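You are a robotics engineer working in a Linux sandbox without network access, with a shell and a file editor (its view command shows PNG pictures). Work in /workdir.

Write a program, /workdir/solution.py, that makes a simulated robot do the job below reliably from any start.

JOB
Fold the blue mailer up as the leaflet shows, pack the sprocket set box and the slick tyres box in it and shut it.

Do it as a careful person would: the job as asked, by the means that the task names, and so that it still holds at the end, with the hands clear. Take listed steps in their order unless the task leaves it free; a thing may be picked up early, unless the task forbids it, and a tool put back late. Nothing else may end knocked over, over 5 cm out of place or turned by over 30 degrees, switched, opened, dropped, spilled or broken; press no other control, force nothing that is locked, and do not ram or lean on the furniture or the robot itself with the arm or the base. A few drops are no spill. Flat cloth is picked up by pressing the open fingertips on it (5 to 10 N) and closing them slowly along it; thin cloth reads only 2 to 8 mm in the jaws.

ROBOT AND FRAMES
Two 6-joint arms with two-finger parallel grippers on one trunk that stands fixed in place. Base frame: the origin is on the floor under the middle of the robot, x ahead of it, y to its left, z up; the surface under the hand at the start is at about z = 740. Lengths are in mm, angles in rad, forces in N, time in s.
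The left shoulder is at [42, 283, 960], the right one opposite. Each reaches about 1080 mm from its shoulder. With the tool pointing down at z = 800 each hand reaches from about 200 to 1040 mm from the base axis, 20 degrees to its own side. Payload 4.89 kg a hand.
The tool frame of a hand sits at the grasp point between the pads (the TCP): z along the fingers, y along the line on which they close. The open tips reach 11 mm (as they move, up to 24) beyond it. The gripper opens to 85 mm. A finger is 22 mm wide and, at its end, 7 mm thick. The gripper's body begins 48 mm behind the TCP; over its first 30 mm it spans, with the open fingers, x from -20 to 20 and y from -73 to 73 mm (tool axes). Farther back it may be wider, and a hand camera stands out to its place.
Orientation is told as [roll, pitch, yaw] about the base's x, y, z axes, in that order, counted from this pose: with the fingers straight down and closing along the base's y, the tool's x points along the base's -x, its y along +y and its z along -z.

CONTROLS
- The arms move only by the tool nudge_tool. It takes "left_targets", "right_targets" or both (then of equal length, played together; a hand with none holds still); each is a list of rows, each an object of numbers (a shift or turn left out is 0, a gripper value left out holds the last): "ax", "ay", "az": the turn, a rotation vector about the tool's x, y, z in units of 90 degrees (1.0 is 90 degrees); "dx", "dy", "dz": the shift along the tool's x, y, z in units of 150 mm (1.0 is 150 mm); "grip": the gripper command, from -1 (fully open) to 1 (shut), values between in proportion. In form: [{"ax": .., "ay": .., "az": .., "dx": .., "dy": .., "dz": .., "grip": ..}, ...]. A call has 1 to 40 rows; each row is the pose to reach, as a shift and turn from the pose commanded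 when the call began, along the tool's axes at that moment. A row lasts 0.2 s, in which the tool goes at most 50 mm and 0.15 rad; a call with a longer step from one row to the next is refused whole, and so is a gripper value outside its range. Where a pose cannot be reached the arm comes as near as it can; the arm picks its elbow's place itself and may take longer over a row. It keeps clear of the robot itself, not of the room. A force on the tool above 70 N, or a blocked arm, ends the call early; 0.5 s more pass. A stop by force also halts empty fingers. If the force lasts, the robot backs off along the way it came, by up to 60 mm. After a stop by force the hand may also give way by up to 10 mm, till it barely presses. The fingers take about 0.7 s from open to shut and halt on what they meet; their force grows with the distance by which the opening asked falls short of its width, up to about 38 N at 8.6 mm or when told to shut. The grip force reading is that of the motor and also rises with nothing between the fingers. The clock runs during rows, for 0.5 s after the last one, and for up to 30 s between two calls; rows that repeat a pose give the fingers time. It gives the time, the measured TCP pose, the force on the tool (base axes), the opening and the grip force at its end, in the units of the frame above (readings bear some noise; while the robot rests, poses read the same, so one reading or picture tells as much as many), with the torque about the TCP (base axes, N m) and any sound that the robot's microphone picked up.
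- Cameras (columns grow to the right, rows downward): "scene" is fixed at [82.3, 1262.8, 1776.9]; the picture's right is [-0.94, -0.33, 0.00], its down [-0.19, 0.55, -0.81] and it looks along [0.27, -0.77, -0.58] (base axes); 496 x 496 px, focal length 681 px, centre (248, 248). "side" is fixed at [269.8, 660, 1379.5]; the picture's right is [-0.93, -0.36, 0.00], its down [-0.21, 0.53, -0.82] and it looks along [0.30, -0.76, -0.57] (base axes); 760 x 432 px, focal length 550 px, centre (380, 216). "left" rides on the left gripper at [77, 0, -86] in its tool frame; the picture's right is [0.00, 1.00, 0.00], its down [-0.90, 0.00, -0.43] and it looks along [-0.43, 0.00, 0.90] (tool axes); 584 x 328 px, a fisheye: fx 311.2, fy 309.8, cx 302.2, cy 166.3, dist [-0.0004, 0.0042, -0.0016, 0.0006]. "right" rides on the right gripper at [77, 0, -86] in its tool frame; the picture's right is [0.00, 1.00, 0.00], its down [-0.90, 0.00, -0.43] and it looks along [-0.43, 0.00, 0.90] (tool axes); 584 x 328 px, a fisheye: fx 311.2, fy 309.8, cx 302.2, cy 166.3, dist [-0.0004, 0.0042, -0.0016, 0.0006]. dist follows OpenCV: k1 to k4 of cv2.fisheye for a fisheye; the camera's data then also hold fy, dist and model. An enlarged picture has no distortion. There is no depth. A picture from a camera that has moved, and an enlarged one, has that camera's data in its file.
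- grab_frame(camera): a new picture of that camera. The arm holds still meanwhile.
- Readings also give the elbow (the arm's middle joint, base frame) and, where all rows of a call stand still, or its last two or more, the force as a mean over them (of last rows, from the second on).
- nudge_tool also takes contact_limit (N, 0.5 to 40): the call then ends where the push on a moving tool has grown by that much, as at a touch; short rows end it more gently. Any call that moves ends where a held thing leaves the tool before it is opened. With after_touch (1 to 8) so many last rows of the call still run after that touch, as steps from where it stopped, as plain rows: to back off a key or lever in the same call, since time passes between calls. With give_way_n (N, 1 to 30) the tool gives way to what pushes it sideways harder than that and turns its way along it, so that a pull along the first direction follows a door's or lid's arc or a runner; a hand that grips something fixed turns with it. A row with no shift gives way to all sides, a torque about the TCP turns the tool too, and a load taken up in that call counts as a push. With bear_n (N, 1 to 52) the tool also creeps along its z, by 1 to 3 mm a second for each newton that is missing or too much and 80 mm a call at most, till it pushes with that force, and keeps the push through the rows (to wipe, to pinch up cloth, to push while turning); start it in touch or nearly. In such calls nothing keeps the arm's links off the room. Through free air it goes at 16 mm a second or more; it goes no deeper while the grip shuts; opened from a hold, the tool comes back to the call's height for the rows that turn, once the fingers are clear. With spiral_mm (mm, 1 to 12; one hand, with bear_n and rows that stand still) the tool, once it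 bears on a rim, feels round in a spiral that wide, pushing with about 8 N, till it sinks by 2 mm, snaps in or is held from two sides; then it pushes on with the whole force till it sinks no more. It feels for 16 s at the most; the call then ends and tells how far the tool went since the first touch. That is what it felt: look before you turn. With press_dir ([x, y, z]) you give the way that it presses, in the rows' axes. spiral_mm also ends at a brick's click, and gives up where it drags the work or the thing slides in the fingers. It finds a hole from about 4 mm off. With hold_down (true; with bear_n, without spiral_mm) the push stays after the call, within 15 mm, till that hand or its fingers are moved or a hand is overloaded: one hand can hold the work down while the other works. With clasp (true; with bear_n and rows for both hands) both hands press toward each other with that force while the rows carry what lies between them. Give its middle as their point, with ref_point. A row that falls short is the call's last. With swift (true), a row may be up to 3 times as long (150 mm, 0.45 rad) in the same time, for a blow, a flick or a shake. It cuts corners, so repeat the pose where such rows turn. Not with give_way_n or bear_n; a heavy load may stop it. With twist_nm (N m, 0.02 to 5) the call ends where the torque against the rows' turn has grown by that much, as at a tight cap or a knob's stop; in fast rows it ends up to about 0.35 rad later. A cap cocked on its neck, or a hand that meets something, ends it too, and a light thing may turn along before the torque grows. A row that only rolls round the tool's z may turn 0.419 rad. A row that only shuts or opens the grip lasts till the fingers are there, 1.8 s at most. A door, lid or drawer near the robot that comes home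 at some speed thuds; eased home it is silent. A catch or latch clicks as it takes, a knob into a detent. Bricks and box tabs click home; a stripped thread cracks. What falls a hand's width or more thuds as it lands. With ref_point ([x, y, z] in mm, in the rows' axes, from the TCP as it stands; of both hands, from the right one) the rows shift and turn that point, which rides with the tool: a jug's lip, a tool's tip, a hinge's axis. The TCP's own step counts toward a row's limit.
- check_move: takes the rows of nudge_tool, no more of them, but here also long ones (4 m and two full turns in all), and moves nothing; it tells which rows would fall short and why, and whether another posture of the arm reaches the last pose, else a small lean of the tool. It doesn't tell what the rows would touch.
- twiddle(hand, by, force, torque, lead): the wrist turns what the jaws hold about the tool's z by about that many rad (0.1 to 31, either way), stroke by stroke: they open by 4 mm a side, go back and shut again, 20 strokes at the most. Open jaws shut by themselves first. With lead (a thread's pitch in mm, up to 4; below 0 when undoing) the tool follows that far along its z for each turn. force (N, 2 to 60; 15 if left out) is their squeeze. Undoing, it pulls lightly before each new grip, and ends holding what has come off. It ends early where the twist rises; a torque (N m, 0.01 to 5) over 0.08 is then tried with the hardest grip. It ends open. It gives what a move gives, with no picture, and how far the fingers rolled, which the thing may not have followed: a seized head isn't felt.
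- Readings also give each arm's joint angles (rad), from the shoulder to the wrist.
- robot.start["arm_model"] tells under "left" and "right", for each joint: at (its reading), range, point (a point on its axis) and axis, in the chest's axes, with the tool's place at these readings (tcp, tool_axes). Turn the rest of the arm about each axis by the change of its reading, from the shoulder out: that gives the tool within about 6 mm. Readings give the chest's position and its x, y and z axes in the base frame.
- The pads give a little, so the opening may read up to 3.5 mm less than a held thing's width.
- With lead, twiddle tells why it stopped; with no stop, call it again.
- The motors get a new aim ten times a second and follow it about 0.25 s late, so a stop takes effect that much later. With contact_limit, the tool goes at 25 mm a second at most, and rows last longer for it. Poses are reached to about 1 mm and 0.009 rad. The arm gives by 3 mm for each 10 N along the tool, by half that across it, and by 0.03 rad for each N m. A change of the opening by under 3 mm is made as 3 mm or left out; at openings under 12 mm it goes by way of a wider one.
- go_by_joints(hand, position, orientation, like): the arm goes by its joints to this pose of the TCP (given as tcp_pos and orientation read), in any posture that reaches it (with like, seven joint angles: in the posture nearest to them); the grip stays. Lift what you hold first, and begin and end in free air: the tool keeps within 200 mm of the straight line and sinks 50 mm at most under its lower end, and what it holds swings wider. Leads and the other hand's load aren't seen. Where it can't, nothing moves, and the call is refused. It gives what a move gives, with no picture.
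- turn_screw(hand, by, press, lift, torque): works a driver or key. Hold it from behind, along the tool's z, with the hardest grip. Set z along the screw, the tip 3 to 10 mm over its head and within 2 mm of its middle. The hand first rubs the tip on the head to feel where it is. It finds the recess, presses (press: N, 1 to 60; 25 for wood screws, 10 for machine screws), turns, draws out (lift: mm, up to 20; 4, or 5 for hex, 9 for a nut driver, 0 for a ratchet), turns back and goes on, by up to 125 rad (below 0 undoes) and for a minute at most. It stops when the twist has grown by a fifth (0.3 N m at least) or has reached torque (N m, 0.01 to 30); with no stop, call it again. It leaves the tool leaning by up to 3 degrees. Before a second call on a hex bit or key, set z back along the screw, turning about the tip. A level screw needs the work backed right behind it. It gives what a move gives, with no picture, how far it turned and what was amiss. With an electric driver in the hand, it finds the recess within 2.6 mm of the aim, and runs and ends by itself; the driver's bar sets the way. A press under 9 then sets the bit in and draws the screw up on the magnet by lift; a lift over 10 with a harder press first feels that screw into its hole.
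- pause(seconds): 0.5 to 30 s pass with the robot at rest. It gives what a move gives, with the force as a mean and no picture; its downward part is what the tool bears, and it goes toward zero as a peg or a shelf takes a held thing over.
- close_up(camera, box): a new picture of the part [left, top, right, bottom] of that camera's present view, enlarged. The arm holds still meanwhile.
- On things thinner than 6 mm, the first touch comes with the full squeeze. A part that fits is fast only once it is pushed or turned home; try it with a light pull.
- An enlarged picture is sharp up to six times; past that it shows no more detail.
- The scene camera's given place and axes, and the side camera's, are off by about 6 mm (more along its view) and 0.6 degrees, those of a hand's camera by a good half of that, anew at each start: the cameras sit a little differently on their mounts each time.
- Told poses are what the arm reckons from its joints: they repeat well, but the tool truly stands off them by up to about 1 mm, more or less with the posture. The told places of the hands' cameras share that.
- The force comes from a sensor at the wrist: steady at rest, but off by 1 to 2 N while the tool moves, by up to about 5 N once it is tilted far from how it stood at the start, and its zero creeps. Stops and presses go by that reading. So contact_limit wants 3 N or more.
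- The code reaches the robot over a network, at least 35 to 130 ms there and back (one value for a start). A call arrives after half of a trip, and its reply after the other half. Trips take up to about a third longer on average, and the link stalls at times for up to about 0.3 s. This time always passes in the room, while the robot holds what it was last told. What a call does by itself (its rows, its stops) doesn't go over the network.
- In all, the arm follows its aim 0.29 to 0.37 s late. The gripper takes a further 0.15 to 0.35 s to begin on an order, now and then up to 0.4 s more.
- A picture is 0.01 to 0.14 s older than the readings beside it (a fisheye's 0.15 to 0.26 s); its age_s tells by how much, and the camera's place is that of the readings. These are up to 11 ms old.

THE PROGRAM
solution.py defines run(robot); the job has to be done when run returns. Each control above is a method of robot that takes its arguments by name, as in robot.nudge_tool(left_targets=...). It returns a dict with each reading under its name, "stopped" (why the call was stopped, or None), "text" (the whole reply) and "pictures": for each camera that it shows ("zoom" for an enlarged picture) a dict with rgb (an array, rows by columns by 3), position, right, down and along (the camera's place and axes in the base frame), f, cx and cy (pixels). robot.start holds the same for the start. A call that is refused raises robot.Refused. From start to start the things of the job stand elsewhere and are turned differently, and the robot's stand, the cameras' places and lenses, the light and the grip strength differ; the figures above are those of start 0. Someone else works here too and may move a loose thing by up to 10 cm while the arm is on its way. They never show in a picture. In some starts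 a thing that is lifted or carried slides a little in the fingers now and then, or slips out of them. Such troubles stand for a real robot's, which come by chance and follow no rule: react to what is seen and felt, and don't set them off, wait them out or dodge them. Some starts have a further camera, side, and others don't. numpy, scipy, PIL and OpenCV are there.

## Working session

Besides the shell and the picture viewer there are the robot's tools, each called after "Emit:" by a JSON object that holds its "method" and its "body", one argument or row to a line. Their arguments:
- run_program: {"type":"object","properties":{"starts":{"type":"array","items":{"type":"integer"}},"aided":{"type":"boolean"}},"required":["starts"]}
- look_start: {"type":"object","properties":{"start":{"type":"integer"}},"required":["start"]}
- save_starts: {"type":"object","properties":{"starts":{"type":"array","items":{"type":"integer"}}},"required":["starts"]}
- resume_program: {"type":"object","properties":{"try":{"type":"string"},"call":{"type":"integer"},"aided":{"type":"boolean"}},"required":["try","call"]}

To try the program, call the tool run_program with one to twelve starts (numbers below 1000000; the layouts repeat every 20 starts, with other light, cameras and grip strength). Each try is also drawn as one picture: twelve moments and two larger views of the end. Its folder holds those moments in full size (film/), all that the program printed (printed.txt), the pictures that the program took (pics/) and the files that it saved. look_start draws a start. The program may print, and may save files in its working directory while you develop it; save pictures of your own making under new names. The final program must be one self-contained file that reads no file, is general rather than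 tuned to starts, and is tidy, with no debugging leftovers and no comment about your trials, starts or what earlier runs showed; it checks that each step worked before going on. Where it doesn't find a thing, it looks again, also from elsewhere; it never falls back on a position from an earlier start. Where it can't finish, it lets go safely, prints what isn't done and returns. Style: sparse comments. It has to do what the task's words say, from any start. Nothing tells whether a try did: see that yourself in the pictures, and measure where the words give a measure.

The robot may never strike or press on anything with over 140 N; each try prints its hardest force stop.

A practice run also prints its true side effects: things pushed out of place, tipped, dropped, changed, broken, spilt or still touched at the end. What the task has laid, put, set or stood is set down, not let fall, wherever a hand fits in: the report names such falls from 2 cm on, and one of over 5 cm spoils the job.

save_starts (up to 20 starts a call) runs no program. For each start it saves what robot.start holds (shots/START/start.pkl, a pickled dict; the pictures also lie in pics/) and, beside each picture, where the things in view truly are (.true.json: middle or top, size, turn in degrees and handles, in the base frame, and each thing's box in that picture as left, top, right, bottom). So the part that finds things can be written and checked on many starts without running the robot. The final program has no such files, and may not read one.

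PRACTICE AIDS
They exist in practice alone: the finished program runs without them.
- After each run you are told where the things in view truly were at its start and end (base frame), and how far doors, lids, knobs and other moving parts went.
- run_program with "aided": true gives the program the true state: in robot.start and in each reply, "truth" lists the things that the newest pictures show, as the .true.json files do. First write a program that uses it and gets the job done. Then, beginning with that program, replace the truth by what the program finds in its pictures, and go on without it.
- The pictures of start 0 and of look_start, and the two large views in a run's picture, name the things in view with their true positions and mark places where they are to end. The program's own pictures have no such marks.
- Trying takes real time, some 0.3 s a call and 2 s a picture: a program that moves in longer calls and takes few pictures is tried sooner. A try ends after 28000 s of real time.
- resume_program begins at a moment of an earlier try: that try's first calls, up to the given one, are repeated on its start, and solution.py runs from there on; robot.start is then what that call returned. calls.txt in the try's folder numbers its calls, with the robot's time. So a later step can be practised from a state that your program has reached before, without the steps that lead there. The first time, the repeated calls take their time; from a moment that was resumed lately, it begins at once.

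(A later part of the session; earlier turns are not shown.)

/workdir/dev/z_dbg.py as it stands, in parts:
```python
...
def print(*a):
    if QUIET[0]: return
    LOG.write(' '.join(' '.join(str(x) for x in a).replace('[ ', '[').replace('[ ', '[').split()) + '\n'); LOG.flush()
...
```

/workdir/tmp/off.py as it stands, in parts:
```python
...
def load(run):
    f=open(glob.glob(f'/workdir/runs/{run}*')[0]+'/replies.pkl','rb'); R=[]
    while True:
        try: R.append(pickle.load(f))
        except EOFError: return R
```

```bash
cd /workdir && cat dev/c_fold.py
```

```text
def lean(s, tilt):
    return aim(90 - 90 * s, tilt)


def astride(s, tilt):
    """Leaning to side s with the jaws closing along v and the camera above."""
    return aim(90 - 90 * s, tilt, -s * U)


def on_panel(hinge, out, angle, radius, R, clear=0):
    """Way point with the shut fingertips on the outer face of a panel that is raised by angle."""
    c, s = cs(angle)
    n = out * s - W * c
    return hinge + (out * c + W * s) * radius + n * (1.5 + clear) + corner(R, n), R, 1


def holding_side(a):
    """The side to which a hand leans most easily, as the blank lies."""
    turned = a.pose[2] + 90
    if abs(turned) > 75:
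        return -int(np.sign(turned))
    return min((-1, 1), key=lambda s: abs(np.linalg.norm((a.origin + a.axes[:, 0] * 255 * s)[:2] - (60, -420 * s)) - 500))


def front_wall(a):
    """One hand holds the base down; the other lifts the wall by friction on its edge and folds it far over."""
    s, raised = holding_side(a), a.angles['front wall']
    hold, h, R = hand(s), hand(-s), lean(s, 0)
    leaning = aim(90 - 90 * s, 48, V if abs(a.pose[2] + 90) > 90 else -V)

    def at(angle, radius, u=52, sink=0):
        c, t = cs(angle)
        return vec(s * u, -62.5 - radius * c - 1.5 * t, floor + 1.5 + radius * t - 1.5 * c - sink), R
    a.go(h, (vec(-s * 60, -150, 260), R, 1))
    a.move({hold: [(vec(s * 70, 28, 130), leaning, 1), (vec(s * 62, 28, 40),)], h: [(vec(0, -150, 140),), (vec(s * 52, -135, 40),)]})
    a.confirm(*HANDS)
    a.press(hold, (s * 62, 28), leaning)
    floor = a.touch_down(h, (s * 52, -100), R, top=3) + .6 if raised < 12 else 0
    if raised < 12:
        a.go(h, (a.aimed(h)[0] + W * 6,), (at(0, 68)[0] + W * 8,), at(0, 68), step=12, dwell=.2)
        a.go(h, (None,), dwell=1.6, bear_n=13, press_dir=list(V @ R)); rep(a, 'bear', h, hold)
        radius = -62.5 - a.aimed(h)[0][1]
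        if abs(radius - 58) > 7:
            raise Trouble("the front wall's edge is not where it was seen")
        a.go(h, *[at(d, radius - d * .02) for d in (1, 3, 6, 12, 24, 36, 48)], step=4, dwell=3); rep(a, 'a48', h)
        a.go(h, at(48, 74), at(26, 76, 45), step=15)
    a.go(h, at(24, 74, 40, 12), at(27, 62.5, 40, 12), at(45, 62.5, 35, 13), at(65, 62.5, 28, 14), at(90, 62.5, 15, 14),
         at(115, 52, -5), at(140, 53, -20), step=11)
    a.go(h, at(152, 53, -20, 4.5), step=4, dwell=5.4); rep(a, 'over', h, hold)
    a.go(h, at(140, 53, -20), at(115, 52, -20), at(90, 50, -20), at(65, 57, -20), (vec(-s * 20, -110, 110),), step=30)
    a.lift_off(hold, 110)
    a.go(h, (vec(-s * 130, -110, 170),))


def pinch_front(a, s, u, R):
    """The hand on side s pinches the front wall at u, with one fingertip on the base."""
    h = hand(s)
    a.go(h, (vec(u + s * 40, -58, 150), R, grip(34)), (vec(u * 1.8, -58, 85),))
    a.confirm(hand(-s))
    a.go(h, (vec(u, -56, 40),), step=15)
    a.touch_down(h, (u, -52), R, 24, 3)
    a.go(h, (a.aimed(h)[0] + vec(0, .5, .5), None, 1), dwell=1); rep(a, 'pinch', h)
    a.expect_gap(h, 3, 'front wall')


def bear_down(a, h):
    a.go(h, (a.aimed(h)[0] - W * 2.5,))


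def leave_front(a, s):
    h = hand(s)
    tip = a.aimed(h)[0]
    a.go(h, (tip + W * 3.5,), (None, None, grip(28)), dwell=.6)
    a.go(h, (tip + vec(0, -4, 10),), (tip + vec(0, -4, 95),), (vec(s * 190, -60, 120), lean(s, 20)))


def square_up(a, s, goal):
    """The hand on side -s carries the blank to the goal by its front wall."""
    h, start = hand(-s), a.pose
    lift = 40 if abs(goal[2] - start[2]) < 45 else 110
    pinch_front(a, -s, 0, astride(-s, 0))
    tip, R = a.aimed(h)

    def at(tilt, height, share):
        foot, tip_up, turn = -51.5 * V, rot(U, tilt), rot(W, (goal[2] - start[2]) * share)
        shift = (goal - start) * vec(1, 1, 0) @ a.axes * share
        return turn @ (tip_up @ (tip - foot) + foot) + shift + W * height, turn @ tip_up @ R
    way = [at(min(26, lift / 3), lift, share) for share in (0, .25, .5, .75, 1)]
    a.go(h, at(8, 15, 0), *way, at(8, 15, 1), at(0, 0, 1), step=22, turn=.1, carrying=True)
    a.set_frame(goal); rep(a, 'down', h)
    leave_front(a, -s)


def crease_back(a, s):
    """Tips the base up while the back wall is held flat, so that the lid stands off the table."""
    h, hold, hinge = hand(-s), hand(s), vec(0, 51.5, 1.5)
    pinch_front(a, -s, 0, astride(-s, 0))
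    tip, R = a.aimed(h)
    foot = vec(0, tip[1], 1.5)

    def at(angle):
        turn = rot(U, -angle * .42)
        return hinge + rot(U, -angle) @ (foot - hinge) + turn @ (tip - foot), turn @ R
    leaning = aim(90 - s * 80, 42, -s * U)
    a.go(hold, (vec(s * 150, 95, 120), leaning, 1), (vec(s * 62, 90, 40),))
    a.press(hold, (s * 58, 89), leaning, newton=32)
    a.go(h, *map(at, range(8, 65, 8)), step=15, dwell=4.6, carrying=True); rep(a, 'tipped', *HANDS)
    a.go(h, *map(at, (56, 48, 40, 34)), step=20, carrying=True)
    a.lift_off(hold, 40)
    a.go(hold, (vec(s * 170, 110, 110),), (vec(s * 220, 200, 80), aim(90 - s * 82, 50)))
    a.go(h, *map(at, (24, 16, 8, 0)), step=20, carrying=True); rep(a, 'flat', h)


def back_wall(a, s):
    """The hand on side s gets under the lid and folds the back wall far over; the other holds a side wall down."""
    h, hold, R = hand(s), hand(-s), astride(-s, 45)

    def at(angle, radius, u, az, tilt, clear=0):
        return on_panel(vec(s * u, 51.5, 1.5), V, angle, radius, aim(90 - s * (90 - az), tilt), clear)

    def go_under():
        a.go(h, (vec(s * 220, 200, 80), aim(90 - s * 82, 50), 1), (vec(s * 110, 226, 15),), (vec(s * 56, 226, 15),),
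             at(31, 178, 53, 6, 57, 7), step=25); rep(a, 'under', h)

    def hold_down(above):
        a.go(hold, (vec(-s * 155, 0, 41 + above), R, grip(76)))
        a.press(hold, (-s * 148, 0), R, 76, above=above); rep(a, 'held', hold)
    if a.angles['back wall'] < 14:
        crease_back(a, s)
        go_under()
        leave_front(a, -s)
        hold_down(9)
    else:
        hold_down(60)
        go_under()
    a.go(h, at(40, 175, 55, 10, 62, 6), at(52, 165, 56, 22, 68, 2), step=22); rep(a, 'a52', h)
    a.go(h, at(57, 130, 58, 30, 68), at(64, 100, 58, 34, 66), step=18); rep(a, 'a64', h)
    a.go(h, at(76, 85, 58, 34, 60), at(90, 76, 58, 30, 54), step=18); rep(a, 'a90', *HANDS)
    a.go(h, at(108, 66, 58, 20, 46), at(125, 58, 55, 8, 40), at(153, 54, 52, 0, 36), step=10)
    a.pause(5); rep(a, 'over', *HANDS)
    a.go(h, at(125, 58, 55, 8, 40), at(105, 66, 58, 20, 46), at(86, 76, 64, 28, 54), at(68, 80, 70, 30, 62),
         (vec(s * 150, 105, 90), aim(90 - s * 75, 55)), (vec(s * 210, 60, 110), lean(s, 45)), step=25)
    a.lift_off(hold, 90)


def ear(a, s, k, wall):
    """Folds in the ear on side s of the front (k = -1) or back (k = 1) wall."""
    h = hand(s)
    R, z = (lean(s, 53), 21) if k > 0 else (lean(s, 20), 33)
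    cw, sw = cs(wall)
    inward = vec(0, -k * sw, cw)

    def at(angle):
        c, t = cs(angle)
        n = s * U * t - inward * c
        p = vec(s * 80, k * (51.5 + z * cw), 0) + (s * U * c + inward * t) * 34 + n * 1.5 + corner(R, n)
        clear_of_wing = k > 0 > angle
        return (vec(s * 117 if clear_of_wing else p[0], p[1], z),)
    v = at(-50)[0][1]
    a.go(h, (vec(s * 165, v, 70), R, 1), (vec(s * 140, v, z + 4),), at(-50), step=35)
    a.go(h, *map(at, (-25, 0, 25, 50, 75, 100, 125, 145, 160)), step=12, dwell=4.4); rep(a, 'ear', *HANDS)
    a.go(h, at(130), at(100), at(75), (vec(s * 112, k * 12, z + 2),), (vec(s * 165, k * 12, 50),), step=25)


def ears(a, s):
    pinch_front(a, -s, -s * 20, aim(90 + 90 * s, 20, -s * U))
    bear_down(a, hand(-s))
    ear(a, s, -1, 90)
    ear(a, s, 1, a.angles['back wall'])
    a.go(hand(s), (vec(s * 220, 0, 110),))
    leave_front(a, -s)


def lid_hold(s, wall, lid=0):
    """Pose of the hand that pinches the lid from side s."""
    crease = vec(0, 51.5, 1.5) + rot(U, wall) @ V * 63
    turn = rot(U, wall + lid - 90)
    return crease + turn @ vec(s * 54, 0, 57.5), turn @ astride(s, 50)


def take_lid(a, s, wall):
    h = hand(s)
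    tip, R = lid_hold(s, wall)
    off = V * np.clip(lid_hold(s, a.angles['back wall'], a.angles['lid'])[0][1] - tip[1], -10, 36)
    a.go(h, (tip + off + vec(s * 95, 0, 65), R, -1))
    a.confirm(hand(-s))
    a.go(h, (tip + off,), step=25); rep(a, 'astride', h)
    a.go(h, (tip + off * .3, None, grip(16)), step=6, dwell=.6)
    a.go(h, (tip, None, 1), step=4, dwell=1); rep(a, 'lid', h)
    a.expect_gap(h, 3, 'lid')
    bear_down(a, h)


def stand_lid(a, s, *by_way_of):
    """Holds the back wall upright and the lid leaning back, so that a side wall can pass the ear and the wing."""
    tip, R = lid_hold(s, 88.5, -5)
    a.go(hand(s), *by_way_of, (tip - W * 2.5, R), step=8, turn=.05, carrying=True)


def leave_lid(a, s):
    h = hand(s)
    tip = a.aimed(h)[0]
    a.go(h, (tip + W * 2.5,), (tip + vec(0, 6, 2.5), None, grip(70)), dwell=.6)
    a.go(h, (tip + vec(s * 100, 6, 70),))


def outer_wall(a, s):
    """The hand that holds the lid tips the blank, so that the hand on side s gets under the side wall."""
    h, hold, out = hand(s), hand(-s), s * U
    rest = a.aimed(hold)
    pivot, tip_up = -out * 213, rot(V, -s * 8)

    def at(angle, tilt, spin):
        c, t = cs(spin)
        return on_panel(vec(s * 83.2, 0, 1.5), out, angle, 108, aim(90 - s * 85, tilt, -V * t - out * c))
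    R = at(0, 55, 0)[1]
    a.move({hold: [(tip_up @ (rest[0] - pivot) + pivot + W * 3, tip_up @ rest[1])], h: [(vec(s * 250, 0, 70), R, 1)]},
           step=25, carrying=True); rep(a, 'tip', hold)
    a.go(h, (vec(s * 240, 0, 14),), (vec(s * 196, 0, 14),), step=20)
    stand_lid(a, -s, rest); rep(a, 'down', *HANDS)
    a.go(h, at(18, 55, 0), at(32, 55, 0), at(45, 48, 0), at(60, 36, 25), at(75, 22, 60), at(92, 8, 90), step=16); rep(a, 'a92', *HANDS)


def over(s, outer, gap, z, tilt=0):
    """Way point with the jaws across side wall s, the outer fingertip at u = outer and height z."""
    R, (c, t) = lean(s, tilt), cs(tilt)
    return vec(s * (outer - c * gap / 2), 0, z + t * gap / 2) + R[:, 2] * short(gap), R, grip(gap)


def roll(a, s):
    """One finger rolls the inner wall over the ears."""
    h = hand(s)
    a.go(h, over(s, 94, 0, 112), over(s, 150, 60, 112), step=8)
    a.go(h, over(s, 130, 60, 112), over(s, 112, 60, 98), step=10, dwell=1); rep(a, 'r45', h)
    a.go(h, over(s, 101, 60, 84), over(s, 96, 60, 66), step=8, dwell=1); rep(a, 'r90', h)


def raise_again(a, s):
    """Stands up a side wall that was rolled before and has sprung open."""
    h = hand(s)
    a.go(h, over(s, 180, 80, 100, 40), over(s, 150, 80, 38, 40))
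    a.go(h, over(s, 87, 80, 42, 40), over(s, 89, 55, 56), step=8); rep(a, 'again', *HANDS)


def lock(a, s):
    """The jaws squeeze the inner wall home, and a push from above makes its tab click."""
    h = hand(s)
    clicks, home = a.clicks, over(s, 85, 10, 22)[0]
    for newton in (22, 30):
        a.go(h, over(s, 94, 59, 56), over(s, 86.5, 49.5, 46), over(s, 86, 46, 30), step=7, dwell=2); rep(a, 'down', h)
        a.go(h, over(s, 86, 38, 25), over(s, 86, 29, 22), over(s, 86, 20, 22), over(s, 85.5, 14.5, 22), step=3); rep(a, 'g14', h)
        for z in (0, 3, 6):
            a.go(h, (home + W * z, None, 1), dwell=.6); rep(a, 'squeeze', h)
            if a.gap(h) < 12:
                break
        a.go(h, (None, None, grip(26)), dwell=.6); rep(a, 'open', h)
        a.go(h, (home + W * 60,), (vec(s * 78, 0, 80), None, 1), step=25)
        a.touch_down(h, (s * 78, 0), lean(s, 0), top=66)
        a.go(h, (None,), dwell=2, bear_n=newton); rep(a, 'seat', h)
        if a.clicks > clicks:
            a.locked.add(s)
            break
        a.go(h, over(s, 78, 0, 90), over(s, 96, 60, 85), step=15, dwell=.6)
    a.go(h, (a.at(h) + W * 30,), (vec(s * 200, -20, 150), lean(s, 15)))


def side_wall(a, s):
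    take_lid(a, -s, 87)
    if a.angles[hand(s) + ' wall top'] < 20:
        outer_wall(a, s)
        roll(a, s)
    else:
        stand_lid(a, -s)
        raise_again(a, s)
    lock(a, s)
    leave_lid(a, -s)
```

```bash
cd /workdir && cat dev/b_see.py; cat dev/y_inj.py dev/z_dbg.py dev/inj.py dev/ri.sh dev/rs.sh; ls; ls runs | tail -30
```

```text
def span(u0, u1, v0, v1):
    return [(u0, v0), (u1, v0), (u1, v1), (u0, v1)]


def dense(outline):
    p = np.array(outline, float)
    legs = [np.linspace(a, b, max(1, round(np.linalg.norm(b - a) / 5)), endpoint=False) for a, b in zip(p, np.roll(p, -1, 0))]
    return np.pad(np.vstack(legs), ((0, 0), (0, 1)))


def blank():
    """For each panel: its parent, a point on its crease, the axis that folds it up and its outline."""
    def both(half):
        return half + [(-u, v) for u, v in half[::-1]]
    panels = {'base': (None, 51.5 * V, -U, span(-83.2, 83.2, -51.5, 51.5)),
              'front wall': ('base', -51.5 * V, -U, both([(80.5, -51.5), (80.5, -114), (11, -114), (8, -106), (3, -103)])),
              'back wall': ('base', 51.5 * V, U, span(-80.5, 80.5, 51.5, 114.5)),
              'lid': ('back wall', 114.5 * V, U, span(-72, 72, 114.5, 214)),
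              'tuck flap': ('lid', 214 * V, U, both([(67, 214), (67, 248), (64, 259), (56, 267), (45, 270)]))}
    ear_shape = [(80, 54.5), (123, 54.5), (127, 59), (127, 96), (102, 111), (80, 112)]
    for s in (-1, 1):
        side = hand(s) + ' '
        for name, parent, u, outline in (
                ('front ear', 'front wall', 80, [(u, -v) for u, v in ear_shape]),
                ('back ear', 'back wall', 80, ear_shape),
                ('wing', 'lid', 72, [(72, 117), (82, 119), (95, 126), (110, 140), (125, 159), (125, 188), (72, 207)]),
                ('outer wall', 'base', 83.2, span(83.2, 146.3, -53, 53)),
                ('wall top', side + 'outer wall', 146.3, span(146.3, 153, -49, 49)),
                ('inner wall', side + 'wall top', 153, [(153, -49), (213.7, -45.5), (213.7, 45.5), (153, 49)])):
            panels[side + name] = parent, s * u * U, -s * V, [(s * u, v) for u, v in outline]
    return {name: (*panel[:3], dense(panel[3])) for name, panel in panels.items()}


PANELS = blank()


def mailer_faces(pose, angles, eye):
    """The outline of each panel's face toward the eye."""
    placed, faces = {None: (rot(W, pose[2]), vec(pose[0], pose[1], TABLE_Z + 1.5))}, []
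    for name, (parent, point, axis, outline) in PANELS.items():
        R, p = placed[parent]
        if angles.get(name):
            R, p = R @ rot(axis, angles[name]), p + R @ point
            p = p - R @ point
        placed[name] = R, p
        faces.append(outline @ R.T + p + 1.5 * R[:, 2] * np.tanh((eye - p - R @ outline[0]) @ R[:, 2] / 20))
    return faces


def box_faces(pose, size, floor):
    ring = np.array(span(-.5, .5, -.5, .5)) * size[:2] @ rot(W, pose[2])[:2, :2].T + pose[:2]
    low, top = (np.c_[ring, [TABLE_Z + floor + z] * 4] for z in (0, size[2]))
    return [top] + [np.array([low[k - 1], low[k], top[k], top[k - 1]]) for k in range(4)]


def shadow(points, eye):
    """Where the lines of sight through the points meet the table."""
    return eye[:2] + (points - eye)[:, :2] * ((eye[2] - TABLE_Z) / (eye[2] - points[:, 2:]))


class View:
    """A hand camera's picture, laid onto the table's plane and sorted by colour."""
    MM, N = 1.5, 660

    def __init__(self, picture, mount, middle):
        self.picture, self.mount, self.corner = picture, mount, np.array(middle[:2]) - self.MM * self.N / 2
        self.eye, self.axes = self.camera(mount)
        self.grid = np.stack(np.meshgrid(*[np.arange(self.N) * self.MM] * 2), -1) + self.corner
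        q = self.rays(self.grid)
        r = np.hypot(q[..., 0], q[..., 1]) + 1e-9
        t = np.arctan2(r, q[..., 2])
        if picture.get('model') == 'fisheye':
            t = t * np.polyval([*picture['dist'][::-1], 1], t * t)
        else:
            t = np.tan(np.minimum(t, 1.5))
        x = picture['cx'] - .5 + picture['f'] * t * q[..., 0] / r
        y = picture['cy'] - .5 + picture.get('fy', picture['f']) * t * q[..., 1] / r
        rgb = picture['rgb'].astype(np.float32)
        self.seen = (x > 1) & (y > 1) & (x < rgb.shape[1] - 2) & (y < rgb.shape[0] - 2)
        warm = self.warmth(rgb)
        wood = np.median(rgb[(warm > .08) & (warm < .42) & (rgb[..., 1] > 50)], 0)
        rgb = cv2.remap(rgb * np.float32(vec(200, 165, 120) / wood), np.float32(x), np.float32(y), cv2.INTER_LINEAR)
        rgb = cv2.GaussianBlur(rgb, (0, 0), .8)
        warm = self.warmth(rgb)
        self.blue = self.seen & (warm < -.07)
        self.yellow = self.seen & (warm > .35) & (rgb[..., 1] > .66 * rgb[..., 0])
        self.wood = self.seen & (warm > .13) & ~self.yellow
        self.white = self.seen & (abs(warm - .03) < .1) & (rgb[..., 1] > 85)

    @staticmethod
    def warmth(rgb):
        return (rgb[..., 0] - rgb[..., 2]) / (rgb[..., 0] + rgb[..., 2] + 20)

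    def camera(self, mount):
        axes = np.c_[self.picture['right'], self.picture['down'], self.picture['along']]
        return self.picture['position'] + axes @ mount[:3], axes @ Rotation.from_rotvec(np.radians(mount[3:])).as_matrix()

    def rays(self, xy):
        return (np.insert(xy, 2, TABLE_Z, -1) - self.eye) @ self.axes

    def rim(self):
        """Lines of sight to the places where blue ends on the table."""
        blue = cv2.morphologyEx(np.uint8(self.blue), cv2.MORPH_OPEN, np.ones((3, 3)))
        edge = cv2.morphologyEx(blue, cv2.MORPH_GRADIENT, cv2.getStructuringElement(cv2.MORPH_CROSS, (3, 3))) > 0
        return self.rays(self.grid[edge & (cv2.dilate(np.uint8(self.wood), np.ones((7, 7))) > 0)][::3])

    def draw(self, faces):
        mask = np.zeros((self.N, self.N), np.uint8)
        for face in faces:
            cv2.fillPoly(mask, [np.int32((shadow(face, self.eye) - self.corner) / self.MM * 16)], 1, shift=4)
        return mask

    def slide(self, score, shape, reach, coarse=1):
        """The sum of score under the shape, for each shift of it up to reach."""
        x, y, w, h = cv2.boundingRect(np.uint8(shape != 0))
        k = int(reach / self.MM / coarse) * coarse
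        w, h = w + -w % coarse, h + -h % coarse
        parts = np.pad(score, (k, k + coarse))[y:y + h + 2 * k, x:x + w + 2 * k], np.pad(shape, (0, coarse))[y:y + h, x:x + w]
        parts = [cv2.resize(np.float32(p), None, fx=1 / coarse, fy=1 / coarse, interpolation=cv2.INTER_AREA) for p in parts]
        return cv2.matchTemplate(*parts, cv2.TM_CCORR) * coarse ** 2


def search(views, scores, shape, pose, reach, turns, coarse):
    """The shift and turn of the pose at which the shape gathers the highest score."""
    best = -np.inf, pose
    for turn in turns:
        tried = pose + W * turn
        total = sum(v.slide(score, shape(v, tried), reach, coarse) for v, score in zip(views, scores))
        _, top, _, at = cv2.minMaxLoc(cv2.GaussianBlur(total, (0, 0), 1))
        if top > best[0]:
            best = top, tried + vec(*(np.array(at) - len(total) // 2) * View.MM * coarse, 0)
    return best


def settle(views, model, start, spread, gates):
    """Fits x so that the outline of model(x) = (pose, angles, each view's mount) lies on the blue rims."""
    rims = [v.rim() for v in views]

    def laid(x):
        pose, angles, mounts = model(x)
        for view, rim, mount in zip(views, rims, mounts):
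            eye, axes = view.camera(mount)
            yield shadow(eye + rim @ axes.T, eye), mailer_faces(pose, angles, eye), eye

    def pair(view, seen, faces, eye, gate):
        outlines, mask = [shadow(f, eye) for f in faces], view.draw(faces)
        along = np.vstack([np.roll(o, -1, 0) - np.roll(o, 1, 0) for o in outlines])
        normals, points = along[:, ::-1] * (1, -1) / (np.linalg.norm(along, axis=1)[:, None] + 1e-9), np.vstack(outlines)
        sides = [np.clip(np.rint((points + normals * d - view.corner) / view.MM), 0, view.N - 1).astype(int) for d in (-3, 3)]
        outer = np.flatnonzero(mask[sides[0][:, 1], sides[0][:, 0]] != mask[sides[1][:, 1], sides[1][:, 0]])
        distance, nearest = cKDTree(points[outer]).query(seen)
        near = np.flatnonzero(distance < gate + 2)
        return near, outer[nearest[near]], normals[outer[nearest[near]]]

    def gaps(x):
        return np.concatenate([((seen[i] - shadow(np.vstack(faces)[j], eye)) * n).sum(1)
                               for (seen, faces, eye), (i, j, n) in zip(laid(x), pairs)])
    x, prior = np.array(start, float), np.diag(40 / np.square(spread))
    for gate in gates:
        pairs = [pair(view, *lay, gate) for view, lay in zip(views, laid(x))]
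        r = gaps(x)
        J = np.array([gaps(x + d) - r for d in np.eye(len(x)) * .01]) / .01
        weighted = J / (1 + (3 * r / gate) ** 2)
        x = x - np.linalg.solve(weighted @ J.T + prior, weighted @ r + prior @ (x - start))
    return x


def fit_mailer(views, pose, angles, reach=130, turns=range(-35, 36, 7)):
    """Gives the blue area that the fit explains, the share that it gets wrong, the pose and the angles."""
    scores = [1.15 * v.blue - .85 * v.wood - .15 * v.seen for v in views]
    free = ('front wall', 'back wall', 'lid', 'tuck flap')
    angles = {**dict.fromkeys(free, 0), **angles}

    def gain(angles):
        return sum(score[v.draw(mailer_faces(pose, angles, v.eye)) > 0].sum() for v, score in zip(views, scores))

    def shape(view, p):
        return view.draw(mailer_faces(p, angles, view.eye))
    pose = search(views, scores, shape, pose, reach, turns, 3)[1]
    if angles['back wall'] > 40:
        for panel, most in (('back wall', 20), ('lid', 8), ('back wall', 8)):
            angles = max(({**angles, panel: angles[panel] + d} for d in range(-most, most + 1, 4)), key=gain)
            pose = search(views, scores, shape, pose, 24, (-3, 0, 3), 2)[1]

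    def model(x):
        return x[:3], {**angles, **dict(zip(free, x[3:]))}, [v.mount for v in views]
    x = settle(views, model, [*pose, *[angles[k] for k in free]], [50, 50, 20, 5, 5, 5, 5], (20, 14, 10, 7, 5, 4, 4))
    pose, angles = model(x)[:2]
    right, wrong = 1, 0
    for view in views:
        mask = shape(view, pose)
        right += view.blue[mask > 0].sum()
        wrong += view.wood[mask > 0].sum() + view.blue[cv2.dilate(mask, np.ones((41, 41))) > mask].sum()
    return gain(angles) * View.MM ** 2, wrong / right, pose, angles


def fit_box(views, name, pose, reach, floor=0):
    """Gives how well the box stands out from what is round it (up to 1), and its pose."""
    colour, size = BOXES[name]

    def shape(view, p):
        inside = view.draw(box_faces(p, size, floor))
        ring = cv2.dilate(inside, np.ones((11, 11))) - inside
        return inside / max(inside.sum(), 1) - ring / max(ring.sum(), 1)
    scores = [np.maximum(cv2.morphologyEx(np.uint8(getattr(v, colour)), cv2.MORPH_CLOSE, np.ones((9, 9))),
                         .5 * ~(v.wood | v.blue | v.yellow)) for v in views]
    for reach, turns, coarse in ((reach, range(-90, 90, 15), 3), (24, range(-12, 13, 4), 2), (8, (-3, -1.5, 0, 1.5, 3), 1)):
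        score, pose = search(views, scores, shape, pose, reach, turns, coarse)
    return score / len(views), pose


PLANS = %s
INJ = {}; CNT = {}
def slip(a):
    for h in HANDS:
        if a.gap(h) > 1.5 and a.grip[h] > grip(a.gap(h) - 1.5):
            g = a.grip[h]
            try: _move(a, {h: [(None, None, grip(min(85, a.gap(h) + (26 if a.gap(h) < 20 else 9))))]}, dwell=1.4)
            except Trouble: pass
            if a.gap(h) > 50 and a.at(h)[2] > 50: _move(a, {h: [(None, None, g)]}, dwell=1)
            a.grip[h] = min(a.grip[h], grip(a.gap(h)))
def where(a):
    m = TRUTH['blue mailer']
    for n in BOXES:
        t = TRUTH[n]; print('  true', n[:5], ((np.array(t['centre']) - m['centre']) @ rot(W, m['yaw'])).round(), round((t['yaw'] - m['yaw']) % 180 - 90), t.get('tilt'))
_locate = Job.locate
def locate(a, st):
    r = _locate(a, st)
    if a.locked == {1, -1}: where(a)
    return r
Job.locate = locate
def fire(a, tag):
    CNT[tag] = CNT.get(tag, 0) + 1; what = INJ.get(f'{tag}:{CNT[tag]}')
    if what is None: return
    print('INJECT', tag, what)
    if what == 'slip': slip(a)
    if isinstance(what, tuple): a.set_frame(a.pose + what); return
    raise Trouble('injected')
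_rep = rep
def rep(a, tag, *hs): _rep(a, tag, *hs); fire(a, tag)
_move = Arms.move
def move(a, ways, **o):
    if o.get('carrying') and any(a.gap(h) > 30 for h in ways):
        CNT['box'] = CNT.get('box', 0) + 1; f = INJ.get(f"box:{CNT['box']}")
        tip = list(ways.values())[0][-1][0]
        if tip[2] > 60 and abs(tip[0]) < 60:
            CNT['cross'] = CNT.get('cross', 0) + 1; n = INJ.get(f"cross:{CNT['cross']}")
            if n:
                (h, r), = a.rows(ways, n[1], .13).items(); r = r + r[-1:] * 4; g = grip(a.gap(h) + 9)
                i = next(i for i, x in enumerate(r) if x[0][0] * np.sign(r[0][0][0]) <= n[0] or i == len(r) - 4)
                try: _move(a, {h: r[:i] + [(p, R, g) for p, R, _ in r[i:i + 4]]}, step=60, turn=.15)
                except Trouble as t: print(t)
                print('INJECT cross slip', r[i][0]); _move(a, {h: [(None, None, 1)]}, dwell=1); where(a); raise Trouble('injected')
        if f:
            rows = a.rows(ways, o['step'], .13); _move(a, {h: r[:round(len(r) * f)] for h, r in rows.items()}, **o); print('INJECT box slip', *[a.at(h) for h in ways]); slip(a); raise Trouble('injected')
    elif o.get('carrying'):
        CNT['carry'] = CNT.get('carry', 0) + 1
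        if f"carry:{CNT['carry']}" in INJ:
            _move(a, {h: w[:(len(w) + 1) // 2] for h, w in ways.items()}, **o); print('INJECT carry slip'); slip(a); raise Trouble('injected')
    return _move(a, ways, **o)
Arms.move = move
_confirm = Job.confirm
def confirm(a, *h): _confirm(a, *h); fire(a, 'confirm')
Job.confirm = confirm
_room = room
def room(p):
    if 'room' in INJ and CNT.get('pinch', 0) == 1 and np.abs(p[:, 0]).mean() < 400 and p[:, 1].mean() < 100 and CNT.get('set', 0) < 2: return -20
    return _room(p)
_pack_boxes = pack_boxes
def pack_boxes(a):
    if 'near' in INJ:
        name = list(BOXES)[INJ['near'][0]]; a.find_box(name, True); u = a.beside(a.boxes[name])[0][0]
        print('INJECT near', u); push_tray(a, -box_side(a, name), abs(u) - INJ['near'][1]); a.locate([{}])
    _pack_boxes(a)
_run2 = run
def run(robot):
    INJ.update(PLANS.get(round(robot.start['left_tcp_pos'][0] + robot.start['right_tcp_pos'][1], 1), {})); print('PLAN', INJ)
    _run2(robot)


import time, builtins, pickle
np.set_printoptions(precision=1, suppress=True, linewidth=200)
LOG = open('log.txt', 'w'); TRUTH = {}; NC = [0]; QUIET = [False]; LAST = {}; RESUME = None; STOP = None
def print(*a):
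    if QUIET[0]: return
    LOG.write(' '.join(' '.join(str(x) for x in a).replace('[ ', '[').replace('[ ', '[').split()) + '\n'); LOG.flush()
def upd(r):
    for t in r.get('truth', []) or []: TRUTH[t['name'].replace('blue mailer ', '')] = t
ab = lambda k: ''.join(w[0] for w in k.split()).upper()
def ang():
    ks = ['front wall', 'back wall', 'lid', 'tuck flap'] + [a + ' ' + b for a in ('left', 'right') for b in ('front ear', 'back ear', 'outer wall', 'wall top', 'inner wall', 'lid wing')]
    o = []
    for k in ks:
        if k in TRUTH and abs(TRUTH[k]['now'] - LAST.get(k, 0)) > 1.4: o.append(f"{ab(k)}{TRUTH[k]['now']:.0f}"); LAST[k] = TRUTH[k]['now']
    return ' '.join(o)
def rep(a, tag, *hs):
    m = TRUTH.get('blue mailer'); t = f"{tag} #{NC[0]} t{a.read['time_s']:.0f}"
    for h in hs: t += f" {h[0].upper()}{a.at(h)} F{(np.array(a.read[h + "_ft_force"]) @ a.axes).round().astype(int)}" + (f" g{a.gap(h):.1f}" if a.gap(h) > 1 else '')
    if m: t += f" M{((np.array(m['centre']) - a.origin) @ a.axes).round().astype(int)} {(m['yaw'] - a.pose[2] + 180) % 360 - 180:.0f} {m['tilt']} " + ang()
    print(t)
def seen(a, fits, best):
    area, share, pose, angles = fits[best]; m = TRUTH.get('blue mailer')
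    t = f"  see {best} {area:.0f} {share:.2f} {[round(f[0] - area) for f in fits if f is not fits[best]] or ''} {pose}"
    if m: t += f" err{vec(*(pose[:2] - m['centre'][:2]), (pose[2] - m['yaw'] + 180) % 360 - 180)}"
    print(t, *[f"{ab(k)}{angles[k]:.0f}" + (f"/{TRUTH[k]['now']:.0f}" if k in TRUTH else '') for k in ('front wall', 'back wall', 'lid', 'tuck flap') if k in angles])
def boxerr(a, name):
    p, m = a.boxes[name], TRUTH.get(name)
    print('  box', p, f"err{vec(*(p[:2] - m['centre'][:2]), (p[2] - m['yaw'] + 90) % 180 - 90)}" if m else '')
class Halt(BaseException): pass
class Proxy:
    def __init__(s, robot):
        s.r, s.old, s.n = robot, [], 0
        if RESUME:
            with open(f'/workdir/runs/{RESUME[0]}/replies.pkl', 'rb') as f: s.old = [pickle.load(f) for _ in range(RESUME[1] + 1)]
        s.start = s.old[0] if s.old else robot.start; s.Refused = robot.Refused
        s.f = open('replies.pkl', 'wb'); pickle.dump(s.start, s.f); upd(s.start)
    def __getattr__(s, name):
        def f(**k):
            if STOP and s.n >= STOP: raise Halt()
            s.n += 1; NC[0] = s.n; QUIET[0] = s.n < len(s.old) - 1
            r = s.old[s.n] if s.n < len(s.old) else getattr(s.r, name)(**k)
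            pickle.dump(r, s.f); s.f.flush(); upd(r)
            x = [l for l in r['text'].split('\n') if not l.startswith(('stops so far', 'time_s', 'left_', 'right_', 'chest', 'left joints', 'right joints')) and 'as much as was asked' not in l and l.strip()]
            if x and name not in ('close_up', 'grab_frame'): print('   !', s.n, str(x)[:90])
            return r
        return f
_run = run
def run(robot):
    try: _run(Proxy(robot))
    except Halt: pass
"""python3 dev/inj.py "{start: {tag:n : action}}" : debug build with injected faults (starts 0..19)"""
import sys,pickle,os
P={}
for i,p in eval(sys.argv[1]).items():
    s=pickle.load(open(f'/workdir/shots/{i}/start.pkl','rb')); P[round(float(s['left_tcp_pos'][0]+s['right_tcp_pos'][1]),1)]=p
open('/workdir/tmp/inj.py','w').write(open('/workdir/dev/y_inj.py').read().replace('%s',repr(P),1)); print(len(P)); os.system('/workdir/dev/b.sh tmp/inj.py')
#!/bin/bash
# dev/ri.sh FOLDER CALL STOP START PLAN : resume build with injected faults
cd /workdir; python3 dev/inj.py "{$4: $5}"; sed -i "s/RESUME = None; STOP = None/RESUME = ('$1', $2); STOP = $3/; s/round(robot.start\['left_tcp_pos'\]\[0\] + robot.start\['right_tcp_pos'\]\[1\], 1), {})/list(PLANS)[0])/" solution.py
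#!/bin/bash
# dev/rs.sh FOLDER CALL [STOP] : debug build that replays FOLDER up to CALL (and halts at STOP)
cd /workdir; dev/b.sh; sed -i "s/RESUME = None; STOP = None/RESUME = ('$1', $2); STOP = ${3:-None}/" solution.py; grep -c "RESUME = ('" solution.py
__pycache__
dev
pics
runs
shots
solution.py
start0
tmp
047_start4
047_start5
047_start6
047_start7
047_start8
047_start9
048_start0
048_start1
048_start12
048_start13
048_start14
048_start15
048_start3
048_start4
048_start6
048_start7
048_start8
048_start9
049_start83002
049_start83123
049_start83244
049_start83365
049_start83486
049_start83507
049_start83628
049_start83749
049_start83870
049_start83991
049_start84012
049_start84133
```

```bash
cd /workdir && ls runs/049_start84012; cat runs/049_start84012/printed.txt | cut -c1-300; sed -n 180,215p runs/049_start84012/calls.txt | cut -c1-260; ls runs/049_start84012/pics | tail -40 | tr '\n' ' '
```

```text
calls.txt
film
film.png
pics
printed.txt
solution.py
Packing the sprocket set box: a pose is out of reach
Packing the sprocket set box: a pose is out of reach
Packing the sprocket set box: a pose is out of reach
Packing the sprocket set box: a pose is out of reach
Stopped: Packing the sprocket set box did not work. Not done: packing the boxes, shutting the mailer.
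180 398.6 s nudge_tool
181 400.3 s nudge_tool
182 402.4 s nudge_tool
183 402.5 s grab_frame
184 402.5 s grab_frame
185 404.6 s nudge_tool
186 404.6 s grab_frame
187 404.6 s grab_frame
188 407.5 s nudge_tool
189 409.0 s nudge_tool
190 409.0 s grab_frame
191 410.6 s nudge_tool
192 410.6 s grab_frame
193 412.1 s nudge_tool
194 412.1 s grab_frame
195 413.3 s nudge_tool
196 414.9 s nudge_tool
197 418.2 s nudge_tool
198 420.3 s nudge_tool
199 420.3 s grab_frame
200 420.4 s grab_frame
201 423.3 s nudge_tool
202 424.8 s nudge_tool
203 424.9 s grab_frame
204 426.1 s nudge_tool
205 427.6 s nudge_tool
206 430.9 s nudge_tool
207 433.1 s nudge_tool
208 433.1 s grab_frame
209 433.1 s grab_frame
210 436.8 s nudge_tool
211 438.3 s nudge_tool
212 438.4 s grab_frame
213 439.6 s nudge_tool
214 441.3 s nudge_tool
215 444.6 s nudge_tool
206_left.json 206_left.png 212_right.json 212_right.png 220_left.json 220_left.png 221_right.json 221_right.png 224_left.json 224_left.png 225_right.json 225_right.png 228_left.json 228_left.png 230_left.json 230_left.png 232_left.json 232_left.png 237_left.json 237_left.png 238_right.json 238_right.png 241_left.json 241_left.png 247_left.json 247_left.png 248_right.json 248_right.png 251_left.json 251_left.png 256_left.json 256_left.png 257_right.json 257_right.png 261_left.json 261_left.png 266_left.json 266_left.png 267_right.json 267_right.png 
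```

```bash
cd /workdir && cat dev/fake.py; python3 - <<'E'
import json,glob,numpy as np
for i in range(20):
    T={}
    for f in glob.glob(f'shots/{i}/pics/*.true.json'):
        d=json.load(open(f)); d=d if isinstance(d,list) else d.get('things',d)
        for t in d: T[t['name']]=t
    o=f"{i} M{np.round(T['blue mailer']['centre'][:2])}"
    for n in ('sprocket set box','slick tyres box'):
        c=np.array(T[n]['centre'][:2]); o+=f" | {c.round()} d={np.linalg.norm(c-(42,283*np.sign(c[1]))):.0f}"
    print(o)
E
```

```text
"""python3 dev/fake.py starts... : kinematic dry run of solution.py; prints worst margins between rep() calls"""
import sys, json, glob, pickle, builtins, os
sys.path.insert(0, '/workdir/dev')
from geo import *
from multiprocessing import Pool
def truth(i):
    T = {}
    for f in glob.glob(f'/workdir/shots/{i}/pics/*.true.json'):
        d = json.load(open(f)); d = d if isinstance(d, list) else d.get('things', d)
        for t in d: T[t['name']] = t
    return T
D = np.diag([-1., 1., -1.])
class Fake:
    Refused = RuntimeError
    def __init__(s, i):
        s.start = pickle.load(open(f'/workdir/shots/{i}/start.pkl', 'rb')); s.T = truth(i); s.start['truth'] = [s.T[k] for k in ('blue mailer', 'sprocket set box', 'slick tyres box')]
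        s.AM = s.start['arm_model']; s.q = {h: np.array(s.AM[h]['at'], float) for h in ('left', 'right')}; s.t = 0
        s.pose = {h: (np.array(s.start[h + '_tcp_pos'], float), Rot.from_euler('xyz', s.start[h + '_orientation']).as_matrix() @ D) for h in s.q}
        s.g = {h: -1. for h in s.q}; s.worst = {}; s.state = None; s.a = None; s.n = 0
        c = s.T['blue mailer']['centre']
        s.env = {'table': box((c[0] + 300, 0, 730), (500, 900, 10)), 'leaf': np.array([(c[0] + 275 + v, c[1] + u, 740 + z) for u in (-330, 330) for v, z in ((0, 0), (140, 265), (193, 0))]), 'pole': cyl((0, 0, 700), (0, 0, 1500), 30)}
        for k in ('sprocket set box', 'slick tyres box'): s.env[k[:5]] = box(s.T[k]['centre'], np.array(s.T[k]['size']) / 2, rt((0, 0, 1), s.T[k]['yaw']))
    def note(s, k, v, what=''):
        if k not in s.worst or v < s.worst[k][0]: s.worst[k] = (v, what)
    def parts(s, h):
        p, R = s.pose[h]; P = {k: v @ R.T + p for k, v in hand((1 - s.g[h]) * 42.5).items()}; P.update(links(s.AM[h], s.q[h])); return P
    def check(s, hs):
        P = {h: s.parts(h) for h in s.q}
        for d, k, l in nearest(P['left'], P['right'], 30)[:1]: s.note('LR', d, f'{k}/{l}')
        for h in hs:
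            E = s.env
            for d, k, l in nearest({k: v for k, v in P[h].items() if k[:3] != 'pad'}, {'table': E['table']}, 6)[:1]: s.note(h[0] + 'T', d, k)
            for d, k, l in nearest(P[h], {k: v for k, v in E.items() if k != 'table'}, 15)[:1]: s.note(h[0] + 'E', d, f'{k}/{l}')
            if s.state is not None:
                M = {k: v @ s.a.axes.T + s.a.origin for k, v in mailer(**s.state[0]).items() if k not in s.state[1]}
                for d, k, l in nearest({k: v for k, v in P[h].items()}, M, 9, skip=[('pad', x) for x in s.state[2]])[:1]: s.note(h[0] + 'M', d, f'{k}/{l}')
    def reply(s, stop=None):
        r = {'stopped': stop, 'text': 'click', 'time_s': s.t, 'truth': []}
        for h, (p, R) in s.pose.items():
            r.update({h + '_tcp_pos': p.copy(), h + '_orientation': Rot.from_matrix(R @ D).as_euler('xyz'), h + '_ft_force': [0, 0, 0], h + '_torque': [0, 0, 0], h + '_finger_gap': max((1 - s.g[h]) * 42.5, 0), h + '_finger_force': 0})
        return r
    def pause(s, seconds): s.t += seconds; return s.reply()
    def nudge_tool(s, left_targets=None, right_targets=None, **o):
        rows = {h: r for h, r in (('left', left_targets), ('right', right_targets)) if r}; p0 = dict(s.pose); n = len(list(rows.values())[0]); stop = None
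        assert 1 <= n <= 40 and all(len(r) == n for r in rows.values())
        if o.get('contact_limit', 9) < 5 and n > 2: n -= 2; stop = 'as much as was asked'
        s.n += 1
        if o.get('bear_n') == 13:
            for h in rows: p0[h] = p0[h][0] + p0[h][1] @ np.array(o['press_dir']) * 9, p0[h][1]
        for k in range(n):
            moved = []
            for h, r in rows.items():
                r = r[k]; p, R = p0[h]; p = p + R @ A(r['dx'], r['dy'], r['dz']) * 150; R = R @ Rot.from_rotvec(A(r['ax'], r['ay'], r['az']) * np.pi / 2).as_matrix()
                dp, dr = np.linalg.norm(p - s.pose[h][0]), Rot.from_matrix(R.T @ s.pose[h][1]).magnitude()
                if dp > 50 or dr > .15: s.note('ROW', -dp, f'{dr:.2f}')
                if dp + dr > 1e-3 or s.g[h] != r['grip']: moved.append(h)
                q, e = ik(s.AM[h], p, R, s.q[h]); s.q[h] = q; s.pose[h] = p, R; s.g[h] = r['grip']
                rg = np.array(s.AM[h]['range']); mg = np.minimum(q - rg[:, 0], rg[:, 1] - q); mg[2] = 9
                if mg.min() < .25: s.note(h[0] + 'J', round(mg.min(), 2), f'q{mg.argmin()}')
                if e > 1: s.note(h[0] + 'IK', -round(e))
                if abs(np.sin(q[5])) < .3: s.note(h[0] + 'S', round(abs(np.sin(q[5])), 2))
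                if q[3] < .45: s.note(h[0] + 'el', round(q[3], 2))
            s.t += .2
            if moved: s.check(moved)
        s.t += .7
        return s.reply(stop)
AB = lambda k: ''.join(w[0] for w in k.replace(' wing', ' lid wing').split()).upper()
def one(i):
    os.chdir('/workdir/tmp'); F = Fake(i); G = {}; exec(open('/workdir/solution.py').read(), G); out = []
    def flush(tag):
        if F.worst: out.append(f'{tag}: ' + ' '.join(f'{k}{v}{"(" + w + ")" if w else ""}' for k, (v, w) in F.worst.items()))
        F.worst = {}
    def rep(a, tag, *h):
        F.a = a
        if tag.startswith('goal'): out.append(tag)
        flush(tag.split('-')[0][:14] if tag.startswith('touch') else tag[:14])
        if not tag.startswith(('==', 'set')): F.state = None
    def setstate(a): F.a = a; F.state = ({AB(k): v for k, v in a.state.items()}, (), ())
    J = G['Job']; m = F.T['blue mailer']
    def locate(a, states):
        a.state.update(states[0]); a.angles = dict(a.state); setstate(a); a.watch(a.pose); flush('watch'); return 0
    def calibrate(a):
        a.set_frame((520, 0, -90)); a.watch(a.pose); a.adopt((*m['centre'][:2], m['yaw'])); a.watch(a.pose); a.watch(a.pose, True); flush('calib')
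        for k in G['BOXES']: a.boxes[k] = A(*F.T[k]['centre'][:2], F.T[k]['yaw'])
    def confirm(a, *h): flush('confirm'); F.state = None
    sd = G['release']
    def release(a, h, width):
        k = [k for k, v in G['BOXES'].items() if v[1][1] == width][0]; tip, R = a.aimed(h); al = -R[:, 0] * A(1, 1, 0)
        c = a.origin + a.axes @ (tip + al * 11); a.boxes[k] = A(c[0], c[1], a.pose[2] + np.degrees(np.arctan2(al[1], al[0])))
        setstate(a); sd(a, h, width); F.state = None; flush('released')
    pk = G['pick']
    def pick(a, name):
        F.env.pop(name[:5], None); return pk(a, name)
    J.locate, J.calibrate, J.confirm, J.refresh = locate, calibrate, confirm, confirm
    J.find_box = J.sight_box = J.expect_gap = J.views = J.pictures = lambda *a, **k: None
    G.update(rep=rep, boxerr=lambda *a: None, print=lambda *a: out.append(' '.join(map(str, a))), fit_box=lambda v, n, p, *a: (.9, p), release=release, pick=pick)
    G['_run'](F)
    return f'== {i} t{F.t:.0f} n{F.n} ' + '; '.join(out)
if __name__ == '__main__':
    with Pool(min(os.cpu_count(), len(sys.argv) - 1)) as p:
        for o in p.imap(one, [int(x) for x in sys.argv[1:]]): print(o, flush=True)
0 M[454. -42.] | [603. 250.] d=562 | [ 504. -317.] d=463
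1 M[550. -61.] | [548. 304.] d=506 | [ 570. -358.] d=533
2 M[433.  -8.] | [470. 252.] d=429 | [ 507. -419.] d=484
3 M[460.  57.] | [528. 359.] d=492 | [ 587. -302.] d=545
4 M[547.  -3.] | [643. 288.] d=601 | [ 682. -243.] d=641
5 M[534.  90.] | [636. 382.] d=602 | [ 626. -325.] d=586
6 M[582. -36.] | [617. 267.] d=575 | [ 609. -387.] d=576
7 M[479.  65.] | [546. 364.] d=510 | [ 547. -229.] d=508
8 M[533. -76.] | [668. 300.] d=626 | [ 655. -363.] d=618
9 M[417.  36.] | [529. 348.] d=491 | [ 518. -338.] d=479
10 M[585. -39.] | [637. 232.] d=597 | [ 689. -467.] d=673
11 M[461.  38.] | [449. 312.] d=408 | [ 523. -304.] d=481
12 M[386.  12.] | [469. 325.] d=429 | [ 455. -304.] d=414
13 M[451. -15.] | [577. 275.] d=535 | [ 509. -392.] d=480
14 M[660.  -9.] | [658. 381.] d=624 | [ 697. -295.] d=655
15 M[438.   1.] | [528. 299.] d=486 | [ 517. -342.] d=479
16 M[ 510. -154.] | [642. 159.] d=613 | [ 620. -434.] d=597
17 M[445.  -4.] | [534. 258.] d=493 | [ 531. -262.] d=489
18 M[580. -79.] | [688. 229.] d=648 | [ 638. -399.] d=607
19 M[593. -15.] | [591. 337.] d=552 | [ 663. -271.] d=621
```

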